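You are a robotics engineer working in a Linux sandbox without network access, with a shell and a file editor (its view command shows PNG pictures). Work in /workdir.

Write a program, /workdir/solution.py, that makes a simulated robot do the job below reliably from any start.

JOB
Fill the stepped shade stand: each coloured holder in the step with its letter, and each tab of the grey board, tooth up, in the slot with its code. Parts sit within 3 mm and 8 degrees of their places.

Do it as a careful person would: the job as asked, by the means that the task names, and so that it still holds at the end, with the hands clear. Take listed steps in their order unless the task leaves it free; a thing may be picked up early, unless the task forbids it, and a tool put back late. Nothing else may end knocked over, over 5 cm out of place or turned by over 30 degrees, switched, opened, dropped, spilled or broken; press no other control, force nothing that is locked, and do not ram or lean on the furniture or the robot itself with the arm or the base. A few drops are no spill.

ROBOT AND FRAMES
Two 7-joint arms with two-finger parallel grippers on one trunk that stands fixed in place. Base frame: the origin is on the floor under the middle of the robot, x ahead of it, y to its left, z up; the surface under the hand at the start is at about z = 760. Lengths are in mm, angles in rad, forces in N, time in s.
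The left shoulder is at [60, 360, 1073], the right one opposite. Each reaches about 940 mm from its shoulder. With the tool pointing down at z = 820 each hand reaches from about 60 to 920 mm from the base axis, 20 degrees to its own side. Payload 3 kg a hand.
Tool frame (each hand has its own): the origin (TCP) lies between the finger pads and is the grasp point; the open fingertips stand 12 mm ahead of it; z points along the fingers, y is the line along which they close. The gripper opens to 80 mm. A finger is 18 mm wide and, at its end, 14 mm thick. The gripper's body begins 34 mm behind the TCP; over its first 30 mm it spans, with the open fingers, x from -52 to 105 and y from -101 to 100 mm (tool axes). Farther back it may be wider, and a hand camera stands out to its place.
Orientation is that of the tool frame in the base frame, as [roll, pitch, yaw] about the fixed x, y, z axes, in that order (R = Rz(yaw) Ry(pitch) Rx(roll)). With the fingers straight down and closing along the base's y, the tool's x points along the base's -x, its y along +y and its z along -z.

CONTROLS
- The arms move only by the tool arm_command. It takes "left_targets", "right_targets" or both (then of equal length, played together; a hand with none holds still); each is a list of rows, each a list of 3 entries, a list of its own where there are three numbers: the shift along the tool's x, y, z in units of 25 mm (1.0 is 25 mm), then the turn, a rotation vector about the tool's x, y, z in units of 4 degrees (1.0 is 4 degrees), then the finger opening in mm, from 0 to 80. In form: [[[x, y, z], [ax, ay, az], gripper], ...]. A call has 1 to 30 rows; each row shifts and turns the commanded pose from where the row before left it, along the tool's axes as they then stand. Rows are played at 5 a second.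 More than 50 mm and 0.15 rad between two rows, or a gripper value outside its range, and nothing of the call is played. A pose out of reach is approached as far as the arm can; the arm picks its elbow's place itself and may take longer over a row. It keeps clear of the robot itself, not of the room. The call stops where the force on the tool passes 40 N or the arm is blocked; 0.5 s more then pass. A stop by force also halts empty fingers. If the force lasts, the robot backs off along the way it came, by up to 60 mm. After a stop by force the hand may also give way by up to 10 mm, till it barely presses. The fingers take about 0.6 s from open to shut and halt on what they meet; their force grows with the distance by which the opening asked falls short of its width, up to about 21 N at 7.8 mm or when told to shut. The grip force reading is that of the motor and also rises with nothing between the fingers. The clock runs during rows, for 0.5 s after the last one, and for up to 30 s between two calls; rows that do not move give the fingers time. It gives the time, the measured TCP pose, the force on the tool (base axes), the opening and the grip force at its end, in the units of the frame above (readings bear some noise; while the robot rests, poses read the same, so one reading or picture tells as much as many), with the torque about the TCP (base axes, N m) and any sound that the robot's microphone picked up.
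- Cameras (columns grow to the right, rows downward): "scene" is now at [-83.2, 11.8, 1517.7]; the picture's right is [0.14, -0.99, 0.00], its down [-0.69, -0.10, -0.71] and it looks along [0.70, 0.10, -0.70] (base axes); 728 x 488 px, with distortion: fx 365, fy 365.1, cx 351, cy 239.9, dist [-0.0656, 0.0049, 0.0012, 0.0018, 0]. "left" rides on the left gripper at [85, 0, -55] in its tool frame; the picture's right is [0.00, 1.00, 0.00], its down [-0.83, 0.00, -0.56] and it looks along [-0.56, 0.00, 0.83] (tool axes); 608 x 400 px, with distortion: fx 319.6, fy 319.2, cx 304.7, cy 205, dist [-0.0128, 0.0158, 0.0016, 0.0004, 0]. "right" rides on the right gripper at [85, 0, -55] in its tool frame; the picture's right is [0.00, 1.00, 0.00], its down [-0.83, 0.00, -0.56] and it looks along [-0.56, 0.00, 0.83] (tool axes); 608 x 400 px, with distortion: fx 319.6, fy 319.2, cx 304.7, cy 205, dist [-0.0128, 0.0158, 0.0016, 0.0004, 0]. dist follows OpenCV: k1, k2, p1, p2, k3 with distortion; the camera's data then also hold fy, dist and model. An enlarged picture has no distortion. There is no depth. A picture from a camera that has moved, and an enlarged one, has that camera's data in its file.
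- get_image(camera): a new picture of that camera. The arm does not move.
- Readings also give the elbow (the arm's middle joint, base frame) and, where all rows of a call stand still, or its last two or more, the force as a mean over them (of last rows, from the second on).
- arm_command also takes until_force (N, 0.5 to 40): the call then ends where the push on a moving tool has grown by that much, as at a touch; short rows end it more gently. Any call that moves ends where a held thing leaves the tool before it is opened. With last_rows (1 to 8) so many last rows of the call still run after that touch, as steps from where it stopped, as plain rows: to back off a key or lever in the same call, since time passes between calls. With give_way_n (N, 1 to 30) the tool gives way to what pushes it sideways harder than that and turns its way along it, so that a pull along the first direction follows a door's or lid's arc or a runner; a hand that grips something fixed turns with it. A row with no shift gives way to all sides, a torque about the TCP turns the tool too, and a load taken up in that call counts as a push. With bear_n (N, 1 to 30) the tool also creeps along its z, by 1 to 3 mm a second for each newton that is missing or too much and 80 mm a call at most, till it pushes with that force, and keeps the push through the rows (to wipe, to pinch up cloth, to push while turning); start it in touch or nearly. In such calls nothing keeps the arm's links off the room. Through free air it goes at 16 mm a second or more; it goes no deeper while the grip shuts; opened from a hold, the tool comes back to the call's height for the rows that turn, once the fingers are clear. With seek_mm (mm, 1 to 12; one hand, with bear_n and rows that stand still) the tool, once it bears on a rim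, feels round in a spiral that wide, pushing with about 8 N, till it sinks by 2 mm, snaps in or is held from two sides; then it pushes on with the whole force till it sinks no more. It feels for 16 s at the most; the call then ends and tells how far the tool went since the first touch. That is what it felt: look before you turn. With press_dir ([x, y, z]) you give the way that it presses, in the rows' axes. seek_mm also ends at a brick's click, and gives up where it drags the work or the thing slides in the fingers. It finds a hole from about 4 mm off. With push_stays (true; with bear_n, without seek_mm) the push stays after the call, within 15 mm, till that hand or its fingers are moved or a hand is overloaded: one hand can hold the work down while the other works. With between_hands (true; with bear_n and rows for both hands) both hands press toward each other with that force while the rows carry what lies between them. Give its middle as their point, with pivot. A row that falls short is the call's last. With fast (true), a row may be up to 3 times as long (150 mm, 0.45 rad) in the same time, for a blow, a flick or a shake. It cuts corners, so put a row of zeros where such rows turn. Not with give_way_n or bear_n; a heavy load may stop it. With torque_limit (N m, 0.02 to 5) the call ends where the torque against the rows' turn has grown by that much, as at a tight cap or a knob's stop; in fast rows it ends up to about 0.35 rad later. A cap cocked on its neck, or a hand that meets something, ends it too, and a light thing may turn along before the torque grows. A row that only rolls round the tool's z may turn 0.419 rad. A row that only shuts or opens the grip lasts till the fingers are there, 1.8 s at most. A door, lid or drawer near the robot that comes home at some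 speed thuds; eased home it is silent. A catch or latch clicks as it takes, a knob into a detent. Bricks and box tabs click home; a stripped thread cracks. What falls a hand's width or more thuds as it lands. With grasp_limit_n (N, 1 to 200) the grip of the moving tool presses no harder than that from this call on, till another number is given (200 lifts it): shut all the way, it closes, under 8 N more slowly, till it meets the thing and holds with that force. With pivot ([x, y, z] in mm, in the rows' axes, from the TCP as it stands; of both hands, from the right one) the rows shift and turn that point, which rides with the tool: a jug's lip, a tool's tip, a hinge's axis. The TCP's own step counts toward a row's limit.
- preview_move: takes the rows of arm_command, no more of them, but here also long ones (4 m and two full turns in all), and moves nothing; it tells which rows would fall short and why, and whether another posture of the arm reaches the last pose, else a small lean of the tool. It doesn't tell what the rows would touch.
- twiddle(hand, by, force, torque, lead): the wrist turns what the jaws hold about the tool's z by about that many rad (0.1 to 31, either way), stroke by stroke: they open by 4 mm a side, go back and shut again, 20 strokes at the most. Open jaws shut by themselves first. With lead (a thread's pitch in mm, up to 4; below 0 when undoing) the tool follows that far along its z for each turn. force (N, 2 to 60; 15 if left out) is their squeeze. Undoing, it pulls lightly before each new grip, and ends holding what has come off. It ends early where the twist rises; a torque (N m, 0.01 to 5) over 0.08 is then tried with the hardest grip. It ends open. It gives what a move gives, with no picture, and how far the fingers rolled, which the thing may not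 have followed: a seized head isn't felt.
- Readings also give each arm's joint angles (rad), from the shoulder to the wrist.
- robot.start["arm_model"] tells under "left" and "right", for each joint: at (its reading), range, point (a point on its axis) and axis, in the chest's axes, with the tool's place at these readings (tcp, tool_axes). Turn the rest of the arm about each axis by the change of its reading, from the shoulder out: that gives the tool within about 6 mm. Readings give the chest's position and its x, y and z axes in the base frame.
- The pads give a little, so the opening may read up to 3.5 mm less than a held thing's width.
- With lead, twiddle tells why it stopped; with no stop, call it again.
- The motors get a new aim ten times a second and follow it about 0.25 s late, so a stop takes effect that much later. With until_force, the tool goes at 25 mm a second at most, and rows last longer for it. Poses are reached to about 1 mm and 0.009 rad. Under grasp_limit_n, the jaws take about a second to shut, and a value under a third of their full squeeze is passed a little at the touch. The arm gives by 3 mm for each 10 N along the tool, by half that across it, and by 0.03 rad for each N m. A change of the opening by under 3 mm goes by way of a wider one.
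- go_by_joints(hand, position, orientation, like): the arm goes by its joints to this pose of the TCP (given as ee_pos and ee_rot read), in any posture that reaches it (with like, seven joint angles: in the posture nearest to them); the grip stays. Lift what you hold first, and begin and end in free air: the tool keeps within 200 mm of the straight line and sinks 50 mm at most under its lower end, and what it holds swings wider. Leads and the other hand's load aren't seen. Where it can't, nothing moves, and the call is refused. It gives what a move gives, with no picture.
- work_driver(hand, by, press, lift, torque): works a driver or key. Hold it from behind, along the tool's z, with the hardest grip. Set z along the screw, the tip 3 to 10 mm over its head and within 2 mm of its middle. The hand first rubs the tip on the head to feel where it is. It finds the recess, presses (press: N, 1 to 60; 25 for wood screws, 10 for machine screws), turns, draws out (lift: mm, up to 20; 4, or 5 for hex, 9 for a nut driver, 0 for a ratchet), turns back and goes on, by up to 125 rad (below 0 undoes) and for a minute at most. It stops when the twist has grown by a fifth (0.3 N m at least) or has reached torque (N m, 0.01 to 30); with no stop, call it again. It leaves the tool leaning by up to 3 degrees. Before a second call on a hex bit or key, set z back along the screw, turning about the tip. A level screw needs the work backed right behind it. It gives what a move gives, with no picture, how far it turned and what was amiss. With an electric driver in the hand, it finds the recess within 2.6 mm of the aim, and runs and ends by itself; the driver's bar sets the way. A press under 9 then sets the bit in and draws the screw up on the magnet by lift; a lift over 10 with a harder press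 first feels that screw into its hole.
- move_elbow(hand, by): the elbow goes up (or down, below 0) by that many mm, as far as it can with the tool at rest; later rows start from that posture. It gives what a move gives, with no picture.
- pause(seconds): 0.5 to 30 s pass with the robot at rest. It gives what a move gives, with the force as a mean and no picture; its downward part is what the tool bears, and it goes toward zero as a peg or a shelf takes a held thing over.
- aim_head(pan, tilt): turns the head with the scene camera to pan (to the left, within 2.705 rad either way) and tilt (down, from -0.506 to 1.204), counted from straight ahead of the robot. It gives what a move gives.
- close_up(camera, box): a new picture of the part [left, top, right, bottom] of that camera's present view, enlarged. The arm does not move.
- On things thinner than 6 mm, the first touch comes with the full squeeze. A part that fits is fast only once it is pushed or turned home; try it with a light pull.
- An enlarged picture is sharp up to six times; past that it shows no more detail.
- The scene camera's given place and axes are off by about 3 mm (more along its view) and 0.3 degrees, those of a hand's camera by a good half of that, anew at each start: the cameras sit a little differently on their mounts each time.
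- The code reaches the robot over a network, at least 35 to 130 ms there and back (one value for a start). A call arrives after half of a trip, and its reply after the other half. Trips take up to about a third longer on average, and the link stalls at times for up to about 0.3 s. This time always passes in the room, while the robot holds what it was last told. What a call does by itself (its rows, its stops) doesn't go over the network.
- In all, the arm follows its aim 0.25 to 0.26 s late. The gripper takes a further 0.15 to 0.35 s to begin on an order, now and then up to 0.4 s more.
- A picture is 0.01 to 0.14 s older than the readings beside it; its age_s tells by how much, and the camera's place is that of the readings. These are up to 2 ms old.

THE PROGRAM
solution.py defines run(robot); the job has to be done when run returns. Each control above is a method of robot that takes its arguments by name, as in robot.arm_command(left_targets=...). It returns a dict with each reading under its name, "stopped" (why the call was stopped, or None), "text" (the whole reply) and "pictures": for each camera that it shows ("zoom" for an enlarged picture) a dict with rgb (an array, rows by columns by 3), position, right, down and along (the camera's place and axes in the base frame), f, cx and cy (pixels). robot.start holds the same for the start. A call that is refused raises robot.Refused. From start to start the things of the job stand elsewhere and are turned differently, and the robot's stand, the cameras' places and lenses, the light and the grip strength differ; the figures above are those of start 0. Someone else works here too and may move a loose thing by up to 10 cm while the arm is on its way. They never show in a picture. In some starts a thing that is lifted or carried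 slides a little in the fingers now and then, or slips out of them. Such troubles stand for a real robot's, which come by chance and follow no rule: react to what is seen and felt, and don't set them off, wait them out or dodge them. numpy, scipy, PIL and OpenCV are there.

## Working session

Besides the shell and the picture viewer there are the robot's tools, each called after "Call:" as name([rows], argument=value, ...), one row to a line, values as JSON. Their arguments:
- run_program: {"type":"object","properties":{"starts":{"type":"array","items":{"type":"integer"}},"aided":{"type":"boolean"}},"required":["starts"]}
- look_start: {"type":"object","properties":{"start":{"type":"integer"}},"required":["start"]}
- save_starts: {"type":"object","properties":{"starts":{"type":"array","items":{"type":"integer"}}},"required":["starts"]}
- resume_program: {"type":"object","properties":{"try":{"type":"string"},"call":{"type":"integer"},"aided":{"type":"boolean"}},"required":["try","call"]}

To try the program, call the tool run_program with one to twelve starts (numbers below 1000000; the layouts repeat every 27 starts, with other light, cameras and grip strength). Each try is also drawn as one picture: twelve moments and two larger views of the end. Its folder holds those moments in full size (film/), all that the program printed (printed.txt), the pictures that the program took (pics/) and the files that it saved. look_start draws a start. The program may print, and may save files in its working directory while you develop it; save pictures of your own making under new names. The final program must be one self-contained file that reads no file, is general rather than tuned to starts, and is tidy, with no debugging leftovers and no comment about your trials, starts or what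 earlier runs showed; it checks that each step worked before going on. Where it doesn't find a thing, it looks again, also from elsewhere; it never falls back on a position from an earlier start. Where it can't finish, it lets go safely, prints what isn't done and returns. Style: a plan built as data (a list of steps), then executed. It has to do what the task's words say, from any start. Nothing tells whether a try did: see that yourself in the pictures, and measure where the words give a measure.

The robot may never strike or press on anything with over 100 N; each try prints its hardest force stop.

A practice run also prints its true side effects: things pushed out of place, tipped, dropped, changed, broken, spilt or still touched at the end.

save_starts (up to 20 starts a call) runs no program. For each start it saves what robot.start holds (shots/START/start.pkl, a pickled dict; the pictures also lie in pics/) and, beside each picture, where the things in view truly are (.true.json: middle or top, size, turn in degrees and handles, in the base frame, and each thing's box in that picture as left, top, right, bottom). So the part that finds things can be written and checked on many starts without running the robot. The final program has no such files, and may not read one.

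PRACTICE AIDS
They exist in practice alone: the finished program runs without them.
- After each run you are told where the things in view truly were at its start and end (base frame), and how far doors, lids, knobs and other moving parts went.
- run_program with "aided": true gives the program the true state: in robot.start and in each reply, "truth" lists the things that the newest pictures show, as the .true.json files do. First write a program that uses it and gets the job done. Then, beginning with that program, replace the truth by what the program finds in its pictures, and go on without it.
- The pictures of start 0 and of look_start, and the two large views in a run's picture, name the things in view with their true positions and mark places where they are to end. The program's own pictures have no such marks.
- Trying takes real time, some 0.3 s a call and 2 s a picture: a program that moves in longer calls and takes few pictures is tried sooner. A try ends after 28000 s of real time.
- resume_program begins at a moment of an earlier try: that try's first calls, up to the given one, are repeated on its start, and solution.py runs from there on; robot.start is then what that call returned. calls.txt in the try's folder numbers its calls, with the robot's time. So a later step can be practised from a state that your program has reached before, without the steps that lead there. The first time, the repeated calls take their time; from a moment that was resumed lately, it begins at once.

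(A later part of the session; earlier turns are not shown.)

Call:
run_program(starts=[70016,70017,70018,70019,70020,70021,70022,70023,70024,70025,70026,70027])

```text
start 70016: the program ran to its end; ended at 592 s after 374 calls; force stops 0; side effects: none; picture: runs/046_start70016/film.png
truly, at the start (base frame, mm): sample tab middle [748.0, 252.0, 794.0], turned -90.0 degrees; sample tab middle [800.0, 286.0, 794.0], turned -90.0 degrees; sample tab middle [748.0, 2.0, 794.0], turned -90.0 degrees; sample tab middle [800.0, -32.0, 794.0], turned -90.0 degrees; tab holder middle [691.0, -62.0, 778.0], turned -72.0 degrees; sample tab middle [748.0, -66.0, 794.0], turned -90.0 degrees; sample tab middle [800.0, 218.0, 794.0], turned -90.0 degrees; sample tab middle [800.0, -66.0, 794.0], turned -90.0 degrees; sample tab middle [748.0, 286.0, 794.0], turned -90.0 degrees; tab holder middle [694.0, 332.0, 776.0], turned 110.0 degrees; sample tab middle [800.0, 2.0, 794.0], turned -90.0 degrees; sample tab middle [748.0, -32.0, 794.0], turned -90.0 degrees; sample tab middle [748.0, 218.0, 794.0], turned -90.0 degrees; sample tab middle [800.0, 252.0, 794.0], turned -90.0 degrees; tab holder middle [653.0, 65.0, 778.0], turned -139.0 degrees; pink flask lid middle [788.0, -243.0, 975.0], turned -90.0 degrees
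truly, at the end (base frame, mm): sample tab middle [740.0, 148.0, 814.0], turned -90.0 degrees; sample tab middle [740.0, 123.0, 814.0], turned -90.0 degrees; sample tab middle [740.0, 98.0, 814.0], turned -90.0 degrees; sample tab middle [741.0, 72.0, 814.0], turned -90.0 degrees; tab holder middle [734.0, 110.0, 788.0], turned -90.0 degrees; sample tab middle [778.0, 147.0, 825.0], turned -90.0 degrees; sample tab middle [778.0, 122.0, 825.0], turned -90.0 degrees; sample tab middle [778.0, 97.0, 825.0], turned -90.0 degrees; sample tab middle [778.0, 72.0, 825.0], turned -91.0 degrees; tab holder middle [772.0, 110.0, 799.0], turned -90.0 degrees; sample tab middle [816.0, 148.0, 836.0], turned -90.0 degrees; sample tab middle [816.0, 122.0, 836.0], turned -90.0 degrees; sample tab middle [816.0, 97.0, 836.0], turned -90.0 degrees; sample tab middle [816.0, 73.0, 836.0], turned -90.0 degrees; tab holder middle [810.0, 110.0, 810.0], turned -90.0 degrees
truly, parts that move: lamp head turns from 0 (shut) to 35 (open) degrees: -0 at the start, -0 to -0 on the way, -0 at the end; powder jar lid turns from 0 (shut) to 170 (open) degrees: 128 at the start, 128 to 128 on the way, 128 at the end; tweezers slide lock slides from 0 (shut) to 80 (open) mm: 0 at the start, 0 to 0 on the way, 0 at the end
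All holders and tabs are in their places.

start 70017: the program ran to its end; ended at 812 s after 427 calls; force stops 0; side effects: none; picture: runs/046_start70017/film.png
truly, at the start (base frame, mm): sample tab middle [698.0, 152.0, 794.0], turned -90.0 degrees; sample tab middle [750.0, 186.0, 794.0], turned -90.0 degrees; sample tab middle [698.0, -98.0, 794.0], turned -90.0 degrees; sample tab middle [750.0, -132.0, 794.0], turned -90.0 degrees; tab holder middle [721.0, -238.0, 775.0], turned -113.0 degrees; sample tab middle [698.0, -166.0, 794.0], turned -90.0 degrees; sample tab middle [750.0, 118.0, 794.0], turned -90.0 degrees; sample tab middle [750.0, -166.0, 794.0], turned -90.0 degrees; sample tab middle [698.0, 186.0, 794.0], turned -90.0 degrees; tab holder middle [673.0, 296.0, 772.0], turned 23.0 degrees; sample tab middle [750.0, -98.0, 794.0], turned -90.0 degrees; sample tab middle [698.0, -132.0, 794.0], turned -90.0 degrees; sample tab middle [698.0, 118.0, 794.0], turned -90.0 degrees; sample tab middle [750.0, 152.0, 794.0], turned -90.0 degrees; tab holder middle [602.0, -19.0, 778.0], turned -179.0 degrees; pink flask lid middle [738.0, -343.0, 975.0], turned -90.0 degrees
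truly, at the end (base frame, mm): sample tab middle [690.0, 48.0, 814.0], turned -90.0 degrees; sample tab middle [690.0, 23.0, 814.0], turned -90.0 degrees; sample tab middle [690.0, -2.0, 814.0], turned -90.0 degrees; sample tab middle [690.0, -27.0, 814.0], turned -90.0 degrees; tab holder middle [684.0, 10.0, 788.0], turned -90.0 degrees; sample tab middle [728.0, 47.0, 825.0], turned -90.0 degrees; sample tab middle [728.0, 22.0, 825.0], turned -90.0 degrees; sample tab middle [728.0, -2.0, 825.0], turned -90.0 degrees; sample tab middle [728.0, -28.0, 825.0], turned -90.0 degrees; tab holder middle [722.0, 10.0, 799.0], turned -90.0 degrees; sample tab middle [766.0, 48.0, 836.0], turned -90.0 degrees; sample tab middle [766.0, 23.0, 836.0], turned -90.0 degrees; sample tab middle [766.0, -2.0, 836.0], turned -90.0 degrees; sample tab middle [766.0, -27.0, 836.0], turned -90.0 degrees; tab holder middle [760.0, 10.0, 810.0], turned -90.0 degrees; pink flask lid middle [738.0, -343.0, 975.0], turned -90.0 degrees
truly, parts that move: lamp head turns from 0 (shut) to 35 (open) degrees: -0 at the start, -0 to -0 on the way, -0 at the end; powder jar lid turns from 0 (shut) to 170 (open) degrees: 128 at the start, 128 to 128 on the way, 128 at the end; tweezers slide lock slides from 0 (shut) to 80 (open) mm: 0 at the start, 0 to 0 on the way, 0 at the end
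All holders and tabs are in their places.

start 70018: the program ran to its end; ended at 734 s after 452 calls; force stops 0; side effects: none; picture: runs/046_start70018/film.png
truly, at the start (base frame, mm): sample tab middle [748.0, 52.0, 794.0], turned -90.0 degrees; sample tab middle [800.0, 86.0, 794.0], turned -90.0 degrees; sample tab middle [748.0, -198.0, 794.0], turned -90.0 degrees; sample tab middle [800.0, -232.0, 794.0], turned -90.0 degrees; tab holder middle [779.0, -326.0, 772.0], turned 179.0 degrees; sample tab middle [748.0, -266.0, 794.0], turned -90.0 degrees; sample tab middle [800.0, 18.0, 794.0], turned -90.0 degrees; sample tab middle [800.0, -266.0, 794.0], turned -90.0 degrees; sample tab middle [748.0, 86.0, 794.0], turned -90.0 degrees; tab holder middle [661.0, 75.0, 778.0], turned 177.0 degrees; sample tab middle [800.0, -198.0, 794.0], turned -90.0 degrees; sample tab middle [748.0, -232.0, 794.0], turned -90.0 degrees; sample tab middle [748.0, 18.0, 794.0], turned -90.0 degrees; sample tab middle [800.0, 52.0, 794.0], turned -90.0 degrees; tab holder middle [741.0, 183.0, 772.0], turned 104.0 degrees; pink flask lid middle [788.0, -443.0, 975.0], turned -90.0 degrees
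truly, at the end (base frame, mm): sample tab middle [740.0, -53.0, 814.0], turned -90.0 degrees; sample tab middle [740.0, -78.0, 814.0], turned -90.0 degrees; sample tab middle [740.0, -103.0, 814.0], turned -90.0 degrees; sample tab middle [740.0, -128.0, 814.0], turned -90.0 degrees; tab holder middle [734.0, -90.0, 788.0], turned -90.0 degrees; sample tab middle [778.0, -53.0, 825.0], turned -90.0 degrees; sample tab middle [778.0, -78.0, 825.0], turned -90.0 degrees; sample tab middle [778.0, -103.0, 825.0], turned -90.0 degrees; sample tab middle [778.0, -128.0, 825.0], turned -90.0 degrees; tab holder middle [772.0, -90.0, 799.0], turned -90.0 degrees; sample tab middle [816.0, -53.0, 836.0], turned -90.0 degrees; sample tab middle [815.0, -78.0, 836.0], turned -90.0 degrees; sample tab middle [815.0, -103.0, 836.0], turned -90.0 degrees; sample tab middle [816.0, -128.0, 836.0], turned -89.0 degrees; tab holder middle [810.0, -90.0, 810.0], turned -90.0 degrees; pink flask lid middle [788.0, -443.0, 975.0], turned -90.0 degrees
truly, parts that move: lamp head turns from 0 (shut) to 35 (open) degrees: -0 at the start, -0 to -0 on the way, -0 at the end; lamp button slides from 0 (shut) to 3 (open) mm: -0 at the start, -0 to -0 on the way, -0 at the end; powder jar lid turns from 0 (shut) to 170 (open) degrees: 128 at the start, 128 to 128 on the way, 128 at the end; tweezers slide lock slides from 0 (shut) to 80 (open) mm: 0 at the start, 0 to 0 on the way, 0 at the end
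All holders and tabs are in their places.

start 70019: the program ran to its end; ended at 583 s after 368 calls; force stops 0; side effects: none; picture: runs/046_start70019/film.png
truly, at the start (base frame, mm): sample tab middle [648.0, 52.0, 794.0], turned -90.0 degrees; sample tab middle [700.0, 86.0, 794.0], turned -90.0 degrees; sample tab middle [648.0, -198.0, 794.0], turned -90.0 degrees; sample tab middle [700.0, -232.0, 794.0], turned -90.0 degrees; tab holder middle [554.0, -160.0, 778.0], turned -80.0 degrees; sample tab middle [648.0, -266.0, 794.0], turned -90.0 degrees; sample tab middle [700.0, 18.0, 794.0], turned -90.0 degrees; sample tab middle [700.0, -266.0, 794.0], turned -90.0 degrees; sample tab middle [648.0, 86.0, 794.0], turned -90.0 degrees; tab holder middle [719.0, 218.0, 772.0], turned 92.0 degrees; sample tab middle [700.0, -198.0, 794.0], turned -90.0 degrees; sample tab middle [648.0, -232.0, 794.0], turned -90.0 degrees; sample tab middle [648.0, 18.0, 794.0], turned -90.0 degrees; sample tab middle [700.0, 52.0, 794.0], turned -90.0 degrees; tab holder middle [757.0, -15.0, 775.0], turned 88.0 degrees; pink flask lid middle [688.0, -443.0, 975.0], turned -90.0 degrees
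truly, at the end (base frame, mm): sample tab middle [640.0, -52.0, 814.0], turned -90.0 degrees; sample tab middle [639.0, -77.0, 814.0], turned -90.0 degrees; sample tab middle [640.0, -102.0, 814.0], turned -90.0 degrees; sample tab middle [639.0, -127.0, 814.0], turned -90.0 degrees; tab holder middle [634.0, -90.0, 788.0], turned -90.0 degrees; sample tab middle [678.0, -53.0, 825.0], turned -90.0 degrees; sample tab middle [679.0, -78.0, 825.0], turned -90.0 degrees; sample tab middle [678.0, -103.0, 825.0], turned -90.0 degrees; sample tab middle [678.0, -128.0, 825.0], turned -90.0 degrees; tab holder middle [672.0, -90.0, 799.0], turned -90.0 degrees; sample tab middle [716.0, -53.0, 836.0], turned -90.0 degrees; sample tab middle [716.0, -78.0, 836.0], turned -90.0 degrees; sample tab middle [716.0, -103.0, 836.0], turned -90.0 degrees; sample tab middle [716.0, -127.0, 836.0], turned -90.0 degrees; tab holder middle [710.0, -90.0, 810.0], turned -90.0 degrees; pink flask lid middle [688.0, -443.0, 975.0], turned -90.0 degrees
truly, parts that move: lamp head turns from 0 (shut) to 35 (open) degrees: -0 at the start, -0 to -0 on the way, -0 at the end; powder jar lid turns from 0 (shut) to 170 (open) degrees: 128 at the start, 128 to 128 on the way, 128 at the end; tweezers slide lock slides from 0 (shut) to 80 (open) mm: 0 at the start, 0 to 0 on the way, 0 at the end
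All holders and tabs are in their places.

start 70020: the program ran to its end; ended at 916 s after 439 calls; force stops 0; side effects: none; picture: runs/046_start70020/film.png
truly, at the start (base frame, mm): sample tab middle [648.0, 102.0, 794.0], turned -90.0 degrees; sample tab middle [700.0, 136.0, 794.0], turned -90.0 degrees; sample tab middle [648.0, -148.0, 794.0], turned -90.0 degrees; sample tab middle [700.0, -182.0, 794.0], turned -90.0 degrees; tab holder middle [603.0, -298.0, 772.0], turned 45.0 degrees; sample tab middle [648.0, -216.0, 794.0], turned -90.0 degrees; sample tab middle [700.0, 68.0, 794.0], turned -90.0 degrees; sample tab middle [700.0, -216.0, 794.0], turned -90.0 degrees; sample tab middle [648.0, 136.0, 794.0], turned -90.0 degrees; tab holder middle [594.0, 161.0, 778.0], turned -115.0 degrees; sample tab middle [700.0, -148.0, 794.0], turned -90.0 degrees; sample tab middle [648.0, -182.0, 794.0], turned -90.0 degrees; sample tab middle [648.0, 68.0, 794.0], turned -90.0 degrees; sample tab middle [700.0, 102.0, 794.0], turned -90.0 degrees; tab holder middle [756.0, -192.0, 773.0], turned -82.0 degrees; pink flask lid middle [688.0, -393.0, 975.0], turned -90.0 degrees
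truly, at the end (base frame, mm): sample tab middle [641.0, -2.0, 814.0], turned -90.0 degrees; sample tab middle [640.0, -27.0, 814.0], turned -90.0 degrees; sample tab middle [640.0, -52.0, 814.0], turned -90.0 degrees; sample tab middle [640.0, -77.0, 814.0], turned -90.0 degrees; tab holder middle [634.0, -40.0, 788.0], turned -90.0 degrees; sample tab middle [678.0, -2.0, 825.0], turned -90.0 degrees; sample tab middle [678.0, -27.0, 825.0], turned -90.0 degrees; sample tab middle [678.0, -52.0, 825.0], turned -90.0 degrees; sample tab middle [678.0, -77.0, 825.0], turned -90.0 degrees; tab holder middle [672.0, -40.0, 799.0], turned -90.0 degrees; sample tab middle [716.0, -3.0, 836.0], turned -90.0 degrees; sample tab middle [716.0, -27.0, 836.0], turned -90.0 degrees; sample tab middle [716.0, -53.0, 836.0], turned -90.0 degrees; sample tab middle [716.0, -78.0, 836.0], turned -90.0 degrees; tab holder middle [710.0, -40.0, 810.0], turned -90.0 degrees; pink flask lid middle [688.0, -393.0, 975.0], turned -90.0 degrees
truly, parts that move: lamp head turns from 0 (shut) to 35 (open) degrees: -0 at the start, -0 to -0 on the way, -0 at the end; powder jar lid turns from 0 (shut) to 170 (open) degrees: 128 at the start, 128 to 128 on the way, 128 at the end; locking tweezers leaf turns from 0 (shut) to 4 (open) degrees: 4.5 at the start, 4.5 to 4.5 on the way, 4.5 at the end; tweezers slide lock slides from 0 (shut) to 80 (open) mm: 0 at the start, 0 to 0 on the way, 0 at the end
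holder A: the right arm stopped: stopped in row 1 (right hand): the held thing left the tool; the commanded pose is now the measured one
holder C: the right arm stopped: stopped in row 9 (right hand): the held thing left the tool; the commanded pose is now the measured one
All holders and tabs are in their places.

start 70021: the program ran to its end; ended at 497 s after 331 calls; force stops 0; side effects: none; picture: runs/046_start70021/film.png
truly, at the start (base frame, mm): sample tab middle [648.0, 252.0, 794.0], turned -90.0 degrees; sample tab middle [700.0, 286.0, 794.0], turned -90.0 degrees; sample tab middle [648.0, 2.0, 794.0], turned -90.0 degrees; sample tab middle [700.0, -32.0, 794.0], turned -90.0 degrees; tab holder middle [563.0, -111.0, 776.0], turned 72.0 degrees; sample tab middle [648.0, -66.0, 794.0], turned -90.0 degrees; sample tab middle [700.0, 218.0, 794.0], turned -90.0 degrees; sample tab middle [700.0, -66.0, 794.0], turned -90.0 degrees; sample tab middle [648.0, 286.0, 794.0], turned -90.0 degrees; tab holder middle [619.0, 397.0, 772.0], turned -19.0 degrees; sample tab middle [700.0, 2.0, 794.0], turned -90.0 degrees; sample tab middle [648.0, -32.0, 794.0], turned -90.0 degrees; sample tab middle [648.0, 218.0, 794.0], turned -90.0 degrees; sample tab middle [700.0, 252.0, 794.0], turned -90.0 degrees; tab holder middle [565.0, 110.0, 778.0], turned -90.0 degrees; lamp head middle [723.0, 540.0, 1257.0], turned to -0.0 degrees (shut 0.0, open 35.0)
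truly, at the end (base frame, mm): sample tab middle [640.0, 148.0, 814.0], turned -90.0 degrees; sample tab middle [640.0, 123.0, 814.0], turned -90.0 degrees; sample tab middle [640.0, 98.0, 814.0], turned -90.0 degrees; sample tab middle [640.0, 73.0, 814.0], turned -90.0 degrees; tab holder middle [634.0, 110.0, 788.0], turned -90.0 degrees; sample tab middle [678.0, 148.0, 825.0], turned -90.0 degrees; sample tab middle [678.0, 123.0, 825.0], turned -90.0 degrees; sample tab middle [677.0, 98.0, 825.0], turned -90.0 degrees; sample tab middle [678.0, 73.0, 825.0], turned -90.0 degrees; tab holder middle [672.0, 110.0, 799.0], turned -90.0 degrees; sample tab middle [716.0, 148.0, 836.0], turned -90.0 degrees; sample tab middle [716.0, 123.0, 836.0], turned -90.0 degrees; sample tab middle [716.0, 98.0, 836.0], turned -90.0 degrees; sample tab middle [716.0, 73.0, 836.0], turned -90.0 degrees; tab holder middle [710.0, 110.0, 810.0], turned -90.0 degrees; pink flask lid middle [688.0, -243.0, 975.0], turned -90.0 degrees
truly, parts that move: lamp head turns from 0 (shut) to 35 (open) degrees: -0 at the start, -0 to -0 on the way, -0 at the end; lamp button slides from 0 (shut) to 3 (open) mm: -0 at the start, -0 to -0 on the way, -0 at the end; powder jar lid turns from 0 (shut) to 170 (open) degrees: 128 at the start, 128 to 128 on the way, 128 at the end; tweezers slide lock slides from 0 (shut) to 80 (open) mm: 0 at the start, 0 to 0 on the way, 0 at the end
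All holders and tabs are in their places.

start 70022: the program ran to its end; ended at 576 s after 367 calls; force stops 0; side effects: none; picture: runs/046_start70022/film.png
truly, at the start (base frame, mm): sample tab middle [698.0, 202.0, 794.0], turned -90.0 degrees; sample tab middle [750.0, 236.0, 794.0], turned -90.0 degrees; sample tab middle [698.0, -48.0, 794.0], turned -90.0 degrees; sample tab middle [750.0, -82.0, 794.0], turned -90.0 degrees; tab holder middle [724.0, -213.0, 772.0], turned -8.0 degrees; sample tab middle [698.0, -116.0, 794.0], turned -90.0 degrees; sample tab middle [750.0, 168.0, 794.0], turned -90.0 degrees; sample tab middle [750.0, -116.0, 794.0], turned -90.0 degrees; sample tab middle [698.0, 236.0, 794.0], turned -90.0 degrees; tab holder middle [768.0, 311.0, 772.0], turned 159.0 degrees; sample tab middle [750.0, -48.0, 794.0], turned -90.0 degrees; sample tab middle [698.0, -82.0, 794.0], turned -90.0 degrees; sample tab middle [698.0, 168.0, 794.0], turned -90.0 degrees; sample tab middle [750.0, 202.0, 794.0], turned -90.0 degrees; tab holder middle [653.0, 279.0, 772.0], turned 4.0 degrees; pink flask lid middle [738.0, -293.0, 975.0], turned -90.0 degrees
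truly, at the end (base frame, mm): sample tab middle [690.0, 97.0, 814.0], turned -90.0 degrees; sample tab middle [689.0, 72.0, 814.0], turned -90.0 degrees; sample tab middle [690.0, 48.0, 814.0], turned -90.0 degrees; sample tab middle [690.0, 22.0, 814.0], turned -90.0 degrees; tab holder middle [684.0, 60.0, 788.0], turned -90.0 degrees; sample tab middle [728.0, 97.0, 825.0], turned -90.0 degrees; sample tab middle [728.0, 72.0, 825.0], turned -90.0 degrees; sample tab middle [728.0, 47.0, 825.0], turned -90.0 degrees; sample tab middle [729.0, 22.0, 825.0], turned -90.0 degrees; tab holder middle [722.0, 60.0, 799.0], turned -90.0 degrees; sample tab middle [766.0, 97.0, 836.0], turned -90.0 degrees; sample tab middle [766.0, 72.0, 836.0], turned -90.0 degrees; sample tab middle [766.0, 47.0, 836.0], turned -90.0 degrees; sample tab middle [766.0, 22.0, 836.0], turned -90.0 degrees; tab holder middle [760.0, 60.0, 810.0], turned -90.0 degrees; pink flask lid middle [738.0, -293.0, 975.0], turned -90.0 degrees
truly, parts that move: lamp head turns from 0 (shut) to 35 (open) degrees: -0 at the start, -0 to -0 on the way, -0 at the end; lamp button slides from 0 (shut) to 3 (open) mm: -0 at the start, -0 to -0 on the way, -0 at the end; powder jar lid turns from 0 (shut) to 170 (open) degrees: 128 at the start, 128 to 128 on the way, 128 at the end; tweezers slide lock slides from 0 (shut) to 80 (open) mm: 0 at the start, 0 to 0 on the way, 0 at the end
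All holders and tabs are in their places.

start 70023: the program ran to its end; ended at 676 s after 363 calls; force stops 0; side effects: none; picture: runs/046_start70023/film.png
truly, at the start (base frame, mm): sample tab middle [698.0, 102.0, 794.0], turned -90.0 degrees; sample tab middle [750.0, 136.0, 794.0], turned -90.0 degrees; sample tab middle [698.0, -148.0, 794.0], turned -90.0 degrees; sample tab middle [750.0, -182.0, 794.0], turned -90.0 degrees; tab holder middle [637.0, -352.0, 772.0], turned -173.0 degrees; sample tab middle [698.0, -216.0, 794.0], turned -90.0 degrees; sample tab middle [750.0, 68.0, 794.0], turned -90.0 degrees; sample tab middle [750.0, -216.0, 794.0], turned -90.0 degrees; sample tab middle [698.0, 136.0, 794.0], turned -90.0 degrees; tab holder middle [716.0, 241.0, 772.0], turned -156.0 degrees; sample tab middle [750.0, -148.0, 794.0], turned -90.0 degrees; sample tab middle [698.0, -182.0, 794.0], turned -90.0 degrees; sample tab middle [698.0, 68.0, 794.0], turned -90.0 degrees; sample tab middle [750.0, 102.0, 794.0], turned -90.0 degrees; tab holder middle [615.0, -40.0, 778.0], turned -90.0 degrees; pink flask lid middle [738.0, -393.0, 975.0], turned -90.0 degrees
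truly, at the end (base frame, mm): sample tab middle [690.0, -3.0, 814.0], turned -90.0 degrees; sample tab middle [690.0, -28.0, 814.0], turned -90.0 degrees; sample tab middle [690.0, -53.0, 814.0], turned -90.0 degrees; sample tab middle [690.0, -78.0, 814.0], turned -90.0 degrees; tab holder middle [684.0, -40.0, 788.0], turned -90.0 degrees; sample tab middle [728.0, -2.0, 825.0], turned -90.0 degrees; sample tab middle [728.0, -27.0, 825.0], turned -90.0 degrees; sample tab middle [728.0, -52.0, 825.0], turned -90.0 degrees; sample tab middle [729.0, -77.0, 825.0], turned -90.0 degrees; tab holder middle [722.0, -40.0, 799.0], turned -90.0 degrees; sample tab middle [766.0, -2.0, 836.0], turned -90.0 degrees; sample tab middle [766.0, -27.0, 836.0], turned -90.0 degrees; sample tab middle [766.0, -52.0, 836.0], turned -90.0 degrees; sample tab middle [766.0, -77.0, 836.0], turned -90.0 degrees; tab holder middle [760.0, -40.0, 810.0], turned -90.0 degrees; pink flask lid middle [738.0, -393.0, 975.0], turned -90.0 degrees
truly, parts that move: lamp head turns from 0 (shut) to 35 (open) degrees: -0 at the start, -0 to -0 on the way, -0 at the end; lamp button slides from 0 (shut) to 3 (open) mm: -0 at the start, -0 to -0 on the way, -0 at the end; powder jar lid turns from 0 (shut) to 170 (open) degrees: 128 at the start, 128 to 128 on the way, 128 at the end; tweezers slide lock slides from 0 (shut) to 80 (open) mm: 0 at the start, 0 to 0 on the way, 0 at the end
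All holders and tabs are in their places.

start 70024: the program ran to its end; ended at 595 s after 384 calls; force stops 0; side effects: none; picture: runs/046_start70024/film.png
truly, at the start (base frame, mm): sample tab middle [698.0, 202.0, 794.0], turned -90.0 degrees; sample tab middle [750.0, 236.0, 794.0], turned -90.0 degrees; sample tab middle [698.0, -48.0, 794.0], turned -90.0 degrees; sample tab middle [750.0, -82.0, 794.0], turned -90.0 degrees; tab holder middle [642.0, -147.0, 778.0], turned 67.0 degrees; sample tab middle [698.0, -116.0, 794.0], turned -90.0 degrees; sample tab middle [750.0, 168.0, 794.0], turned -90.0 degrees; sample tab middle [750.0, -116.0, 794.0], turned -90.0 degrees; sample tab middle [698.0, 236.0, 794.0], turned -90.0 degrees; tab holder middle [739.0, 323.0, 772.0], turned 172.0 degrees; sample tab middle [750.0, -48.0, 794.0], turned -90.0 degrees; sample tab middle [698.0, -82.0, 794.0], turned -90.0 degrees; sample tab middle [698.0, 168.0, 794.0], turned -90.0 degrees; sample tab middle [750.0, 202.0, 794.0], turned -90.0 degrees; tab holder middle [615.0, 60.0, 778.0], turned -90.0 degrees; pink flask lid middle [738.0, -293.0, 975.0], turned -90.0 degrees
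truly, at the end (base frame, mm): sample tab middle [690.0, 97.0, 814.0], turned -90.0 degrees; sample tab middle [690.0, 72.0, 814.0], turned -90.0 degrees; sample tab middle [690.0, 47.0, 814.0], turned -90.0 degrees; sample tab middle [690.0, 22.0, 814.0], turned -90.0 degrees; tab holder middle [684.0, 60.0, 788.0], turned -90.0 degrees; sample tab middle [728.0, 98.0, 825.0], turned -90.0 degrees; sample tab middle [728.0, 73.0, 825.0], turned -90.0 degrees; sample tab middle [728.0, 48.0, 825.0], turned -90.0 degrees; sample tab middle [728.0, 22.0, 825.0], turned -89.0 degrees; tab holder middle [722.0, 60.0, 799.0], turned -90.0 degrees; sample tab middle [766.0, 97.0, 836.0], turned -90.0 degrees; sample tab middle [766.0, 72.0, 836.0], turned -90.0 degrees; sample tab middle [766.0, 48.0, 836.0], turned -90.0 degrees; sample tab middle [767.0, 23.0, 836.0], turned -90.0 degrees; tab holder middle [760.0, 60.0, 810.0], turned -90.0 degrees; pink flask lid middle [738.0, -293.0, 975.0], turned -90.0 degrees
truly, parts that move: lamp head turns from 0 (shut) to 35 (open) degrees: -0 at the start, -0 to -0 on the way, -0 at the end; lamp button slides from 0 (shut) to 3 (open) mm: -0 at the start, -0 to -0 on the way, -0 at the end; powder jar lid turns from 0 (shut) to 170 (open) degrees: 128 at the start, 128 to 128 on the way, 128 at the end; tweezers slide lock slides from 0 (shut) to 80 (open) mm: 0 at the start, 0 to 0 on the way, 0 at the end
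All holders and tabs are in their places.

start 70025: the program ran to its end; ended at 620 s after 372 calls; force stops 0; side effects: none; picture: runs/046_start70025/film.png
truly, at the start (base frame, mm): sample tab middle [748.0, 252.0, 794.0], turned -90.0 degrees; sample tab middle [800.0, 286.0, 794.0], turned -90.0 degrees; sample tab middle [748.0, 2.0, 794.0], turned -90.0 degrees; sample tab middle [800.0, -32.0, 794.0], turned -90.0 degrees; tab holder middle [666.0, -121.0, 776.0], turned 69.0 degrees; sample tab middle [748.0, -66.0, 794.0], turned -90.0 degrees; sample tab middle [800.0, 218.0, 794.0], turned -90.0 degrees; sample tab middle [800.0, -66.0, 794.0], turned -90.0 degrees; sample tab middle [748.0, 286.0, 794.0], turned -90.0 degrees; tab holder middle [788.0, 419.0, 772.0], turned 24.0 degrees; sample tab middle [800.0, 2.0, 794.0], turned -90.0 degrees; sample tab middle [748.0, -32.0, 794.0], turned -90.0 degrees; sample tab middle [748.0, 218.0, 794.0], turned -90.0 degrees; sample tab middle [800.0, 252.0, 794.0], turned -90.0 degrees; tab holder middle [665.0, 110.0, 778.0], turned -90.0 degrees; pink flask lid middle [788.0, -243.0, 975.0], turned -90.0 degrees
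truly, at the end (base frame, mm): sample tab middle [740.0, 147.0, 814.0], turned -90.0 degrees; sample tab middle [740.0, 122.0, 814.0], turned -90.0 degrees; sample tab middle [740.0, 97.0, 814.0], turned -90.0 degrees; sample tab middle [740.0, 73.0, 814.0], turned -90.0 degrees; tab holder middle [734.0, 110.0, 788.0], turned -90.0 degrees; sample tab middle [778.0, 147.0, 825.0], turned -90.0 degrees; sample tab middle [778.0, 122.0, 825.0], turned -90.0 degrees; sample tab middle [778.0, 97.0, 825.0], turned -90.0 degrees; sample tab middle [778.0, 72.0, 825.0], turned -90.0 degrees; tab holder middle [772.0, 110.0, 799.0], turned -90.0 degrees; sample tab middle [816.0, 147.0, 836.0], turned -90.0 degrees; sample tab middle [816.0, 123.0, 836.0], turned -90.0 degrees; sample tab middle [816.0, 98.0, 836.0], turned -90.0 degrees; sample tab middle [817.0, 72.0, 836.0], turned -90.0 degrees; tab holder middle [810.0, 110.0, 810.0], turned -90.0 degrees
truly, parts that move: lamp head turns from 0 (shut) to 35 (open) degrees: -0 at the start, -0 to -0 on the way, -0 at the end; lamp button slides from 0 (shut) to 3 (open) mm: -0 at the start, -0 to -0 on the way, -0 at the end; powder jar lid turns from 0 (shut) to 170 (open) degrees: 128 at the start, 128 to 128 on the way, 128 at the end; tweezers slide lock slides from 0 (shut) to 80 (open) mm: 0 at the start, 0 to 0 on the way, 0 at the end; locking tweezers leaf turns from 0 (shut) to 4 (open) degrees: 4.5 at the start, 4.5 to 4.5 on the way, 4.5 at the end
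calibrate the hand cameras: the views of the stand do not agree
All holders and tabs are in their places.

start 70026: the program ran to its end; ended at 629 s after 397 calls; force stops 0; side effects: none; picture: runs/046_start70026/film.png
truly, at the start (base frame, mm): sample tab middle [748.0, 202.0, 794.0], turned -90.0 degrees; sample tab middle [800.0, 236.0, 794.0], turned -90.0 degrees; sample tab middle [748.0, -48.0, 794.0], turned -90.0 degrees; sample tab middle [800.0, -82.0, 794.0], turned -90.0 degrees; tab holder middle [636.0, 104.0, 777.0], turned -119.0 degrees; sample tab middle [748.0, -116.0, 794.0], turned -90.0 degrees; sample tab middle [800.0, 168.0, 794.0], turned -90.0 degrees; sample tab middle [800.0, -116.0, 794.0], turned -90.0 degrees; sample tab middle [748.0, 236.0, 794.0], turned -90.0 degrees; tab holder middle [712.0, 276.0, 777.0], turned -83.0 degrees; sample tab middle [800.0, -48.0, 794.0], turned -90.0 degrees; sample tab middle [748.0, -82.0, 794.0], turned -90.0 degrees; sample tab middle [748.0, 168.0, 794.0], turned -90.0 degrees; sample tab middle [800.0, 202.0, 794.0], turned -90.0 degrees; tab holder middle [812.0, 306.0, 772.0], turned 137.0 degrees; pink flask lid middle [788.0, -293.0, 975.0], turned -90.0 degrees
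truly, at the end (base frame, mm): sample tab middle [740.0, 98.0, 814.0], turned -90.0 degrees; sample tab middle [740.0, 73.0, 814.0], turned -90.0 degrees; sample tab middle [740.0, 48.0, 814.0], turned -90.0 degrees; sample tab middle [740.0, 23.0, 814.0], turned -90.0 degrees; tab holder middle [734.0, 60.0, 788.0], turned -90.0 degrees; sample tab middle [778.0, 97.0, 825.0], turned -90.0 degrees; sample tab middle [779.0, 72.0, 825.0], turned -90.0 degrees; sample tab middle [779.0, 47.0, 825.0], turned -90.0 degrees; sample tab middle [778.0, 22.0, 825.0], turned -89.0 degrees; tab holder middle [772.0, 60.0, 799.0], turned -90.0 degrees; sample tab middle [816.0, 97.0, 836.0], turned -90.0 degrees; sample tab middle [816.0, 72.0, 836.0], turned -90.0 degrees; sample tab middle [816.0, 47.0, 836.0], turned -90.0 degrees; sample tab middle [816.0, 22.0, 836.0], turned -90.0 degrees; tab holder middle [810.0, 60.0, 810.0], turned -90.0 degrees; pink flask lid middle [788.0, -293.0, 975.0], turned -90.0 degrees
truly, parts that move: lamp head turns from 0 (shut) to 35 (open) degrees: -0 at the start, -0 to -0 on the way, -0 at the end; powder jar lid turns from 0 (shut) to 170 (open) degrees: 128 at the start, 128 to 128 on the way, 128 at the end; tweezers slide lock slides from 0 (shut) to 80 (open) mm: 0 at the start, 0 to 0 on the way, 0 at the end
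All holders and tabs are in their places.

start 70027: the program ran to its end; ended at 567 s after 343 calls; force stops 0; side effects: none; picture: runs/046_start70027/film.png
truly, at the start (base frame, mm): sample tab middle [748.0, 252.0, 794.0], turned -90.0 degrees; sample tab middle [800.0, 286.0, 794.0], turned -90.0 degrees; sample tab middle [748.0, 2.0, 794.0], turned -90.0 degrees; sample tab middle [800.0, -32.0, 794.0], turned -90.0 degrees; tab holder middle [673.0, -68.0, 778.0], turned 158.0 degrees; sample tab middle [748.0, -66.0, 794.0], turned -90.0 degrees; sample tab middle [800.0, 218.0, 794.0], turned -90.0 degrees; sample tab middle [800.0, -66.0, 794.0], turned -90.0 degrees; sample tab middle [748.0, 286.0, 794.0], turned -90.0 degrees; tab holder middle [641.0, 279.0, 778.0], turned 79.0 degrees; sample tab middle [800.0, 2.0, 794.0], turned -90.0 degrees; sample tab middle [748.0, -32.0, 794.0], turned -90.0 degrees; sample tab middle [748.0, 218.0, 794.0], turned -90.0 degrees; sample tab middle [800.0, 252.0, 794.0], turned -90.0 degrees; tab holder middle [737.0, -157.0, 772.0], turned -8.0 degrees; pink flask lid middle [788.0, -243.0, 975.0], turned -90.0 degrees
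truly, at the end (base frame, mm): sample tab middle [740.0, 148.0, 814.0], turned -90.0 degrees; sample tab middle [740.0, 123.0, 814.0], turned -90.0 degrees; sample tab middle [740.0, 98.0, 814.0], turned -90.0 degrees; sample tab middle [740.0, 73.0, 814.0], turned -90.0 degrees; tab holder middle [734.0, 110.0, 788.0], turned -90.0 degrees; sample tab middle [778.0, 147.0, 825.0], turned -90.0 degrees; sample tab middle [779.0, 122.0, 825.0], turned -90.0 degrees; sample tab middle [779.0, 97.0, 825.0], turned -90.0 degrees; sample tab middle [778.0, 72.0, 825.0], turned -90.0 degrees; tab holder middle [772.0, 110.0, 799.0], turned -90.0 degrees; sample tab middle [816.0, 147.0, 836.0], turned -90.0 degrees; sample tab middle [816.0, 122.0, 836.0], turned -90.0 degrees; sample tab middle [816.0, 98.0, 836.0], turned -90.0 degrees; sample tab middle [817.0, 72.0, 836.0], turned -90.0 degrees; tab holder middle [810.0, 110.0, 810.0], turned -90.0 degrees
truly, parts that move: lamp head turns from 0 (shut) to 35 (open) degrees: -0 at the start, -0 to -0 on the way, -0 at the end; lamp button slides from 0 (shut) to 3 (open) mm: -0 at the start, -0 to -0 on the way, -0 at the end; powder jar lid turns from 0 (shut) to 170 (open) degrees: 128 at the start, 128 to 128 on the way, 128 at the end; tweezers slide lock slides from 0 (shut) to 80 (open) mm: 0 at the start, 0 to 0 on the way, 0 at the end
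All holders and tabs are in their places.
```

```bash
cd /workdir && md5sum solution.py && wc -l solution.py && python3 -m py_compile solution.py && echo compiled && grep -nE "open\(|np\.load|pickle|imread|imwrite|truth" solution.py; ls runs | tail -32; cat runs/046_start70020/printed.txt
```

```text
6a1a961ade9ad942e101df3fe4a2ec31  solution.py
2397 solution.py
compiled
043_start1326
043_start50019
043_start50022
044_start70001
044_start70002
044_start70003
044_start70004
044_start70005
044_start70006
044_start70007
044_start70008
044_start70009
044_start70010
044_start70011
044_start70012
045_start50019
045_start50022
045_start70013
045_start70014
045_start70015
046_start70016
046_start70017
046_start70018
046_start70019
046_start70020
046_start70021
046_start70022
046_start70023
046_start70024
046_start70025
046_start70026
046_start70027
holder A: the right arm stopped: stopped in row 1 (right hand): the held thing left the tool; the commanded pose is now the measured one
holder C: the right arm stopped: stopped in row 9 (right hand): the held thing left the tool; the commanded pose is now the measured one
All holders and tabs are in their places.
```

View /workdir/runs/046_start70020/film.png

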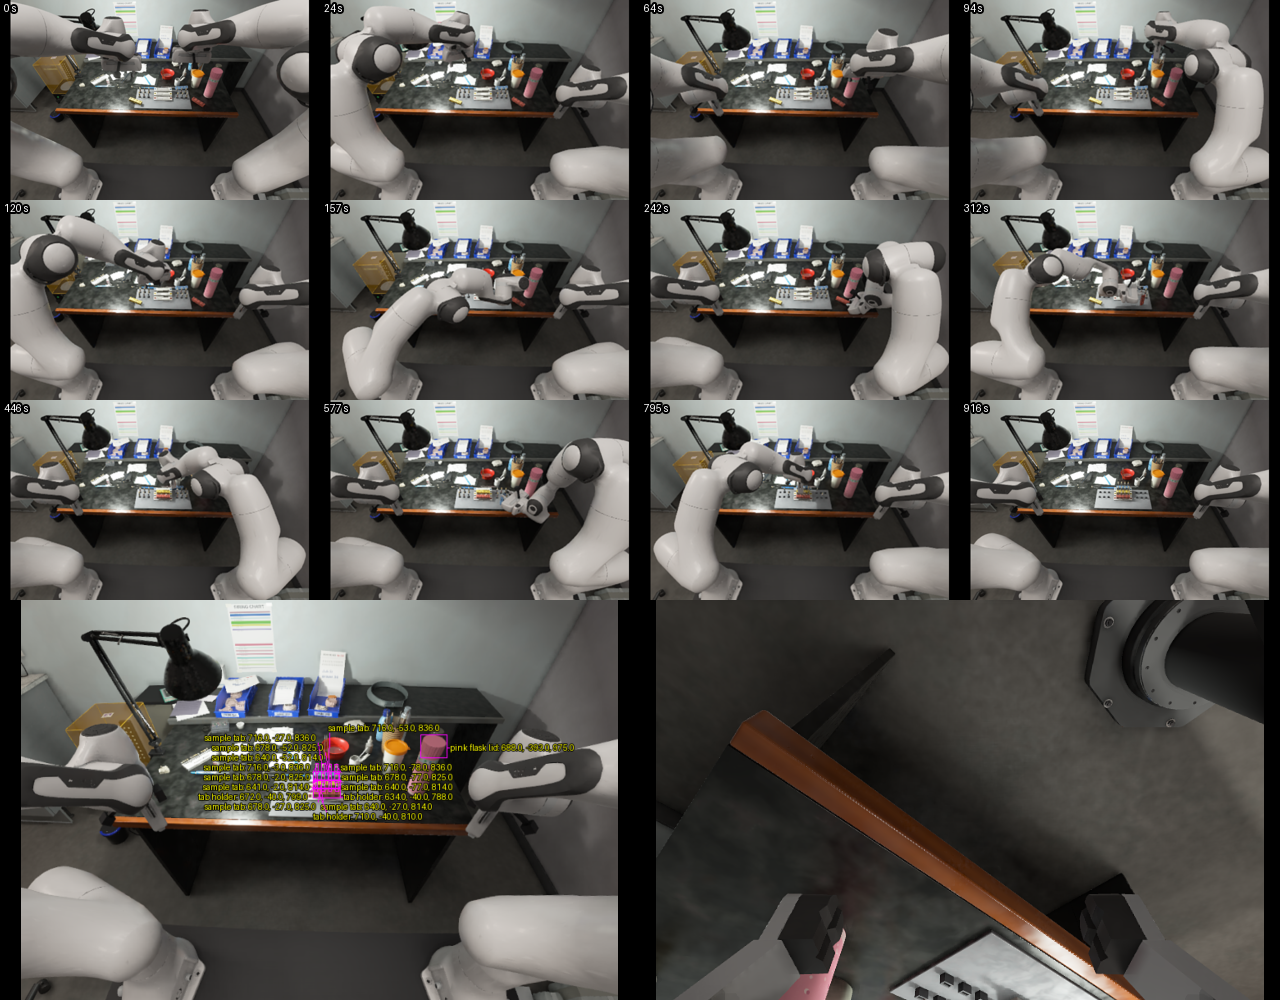

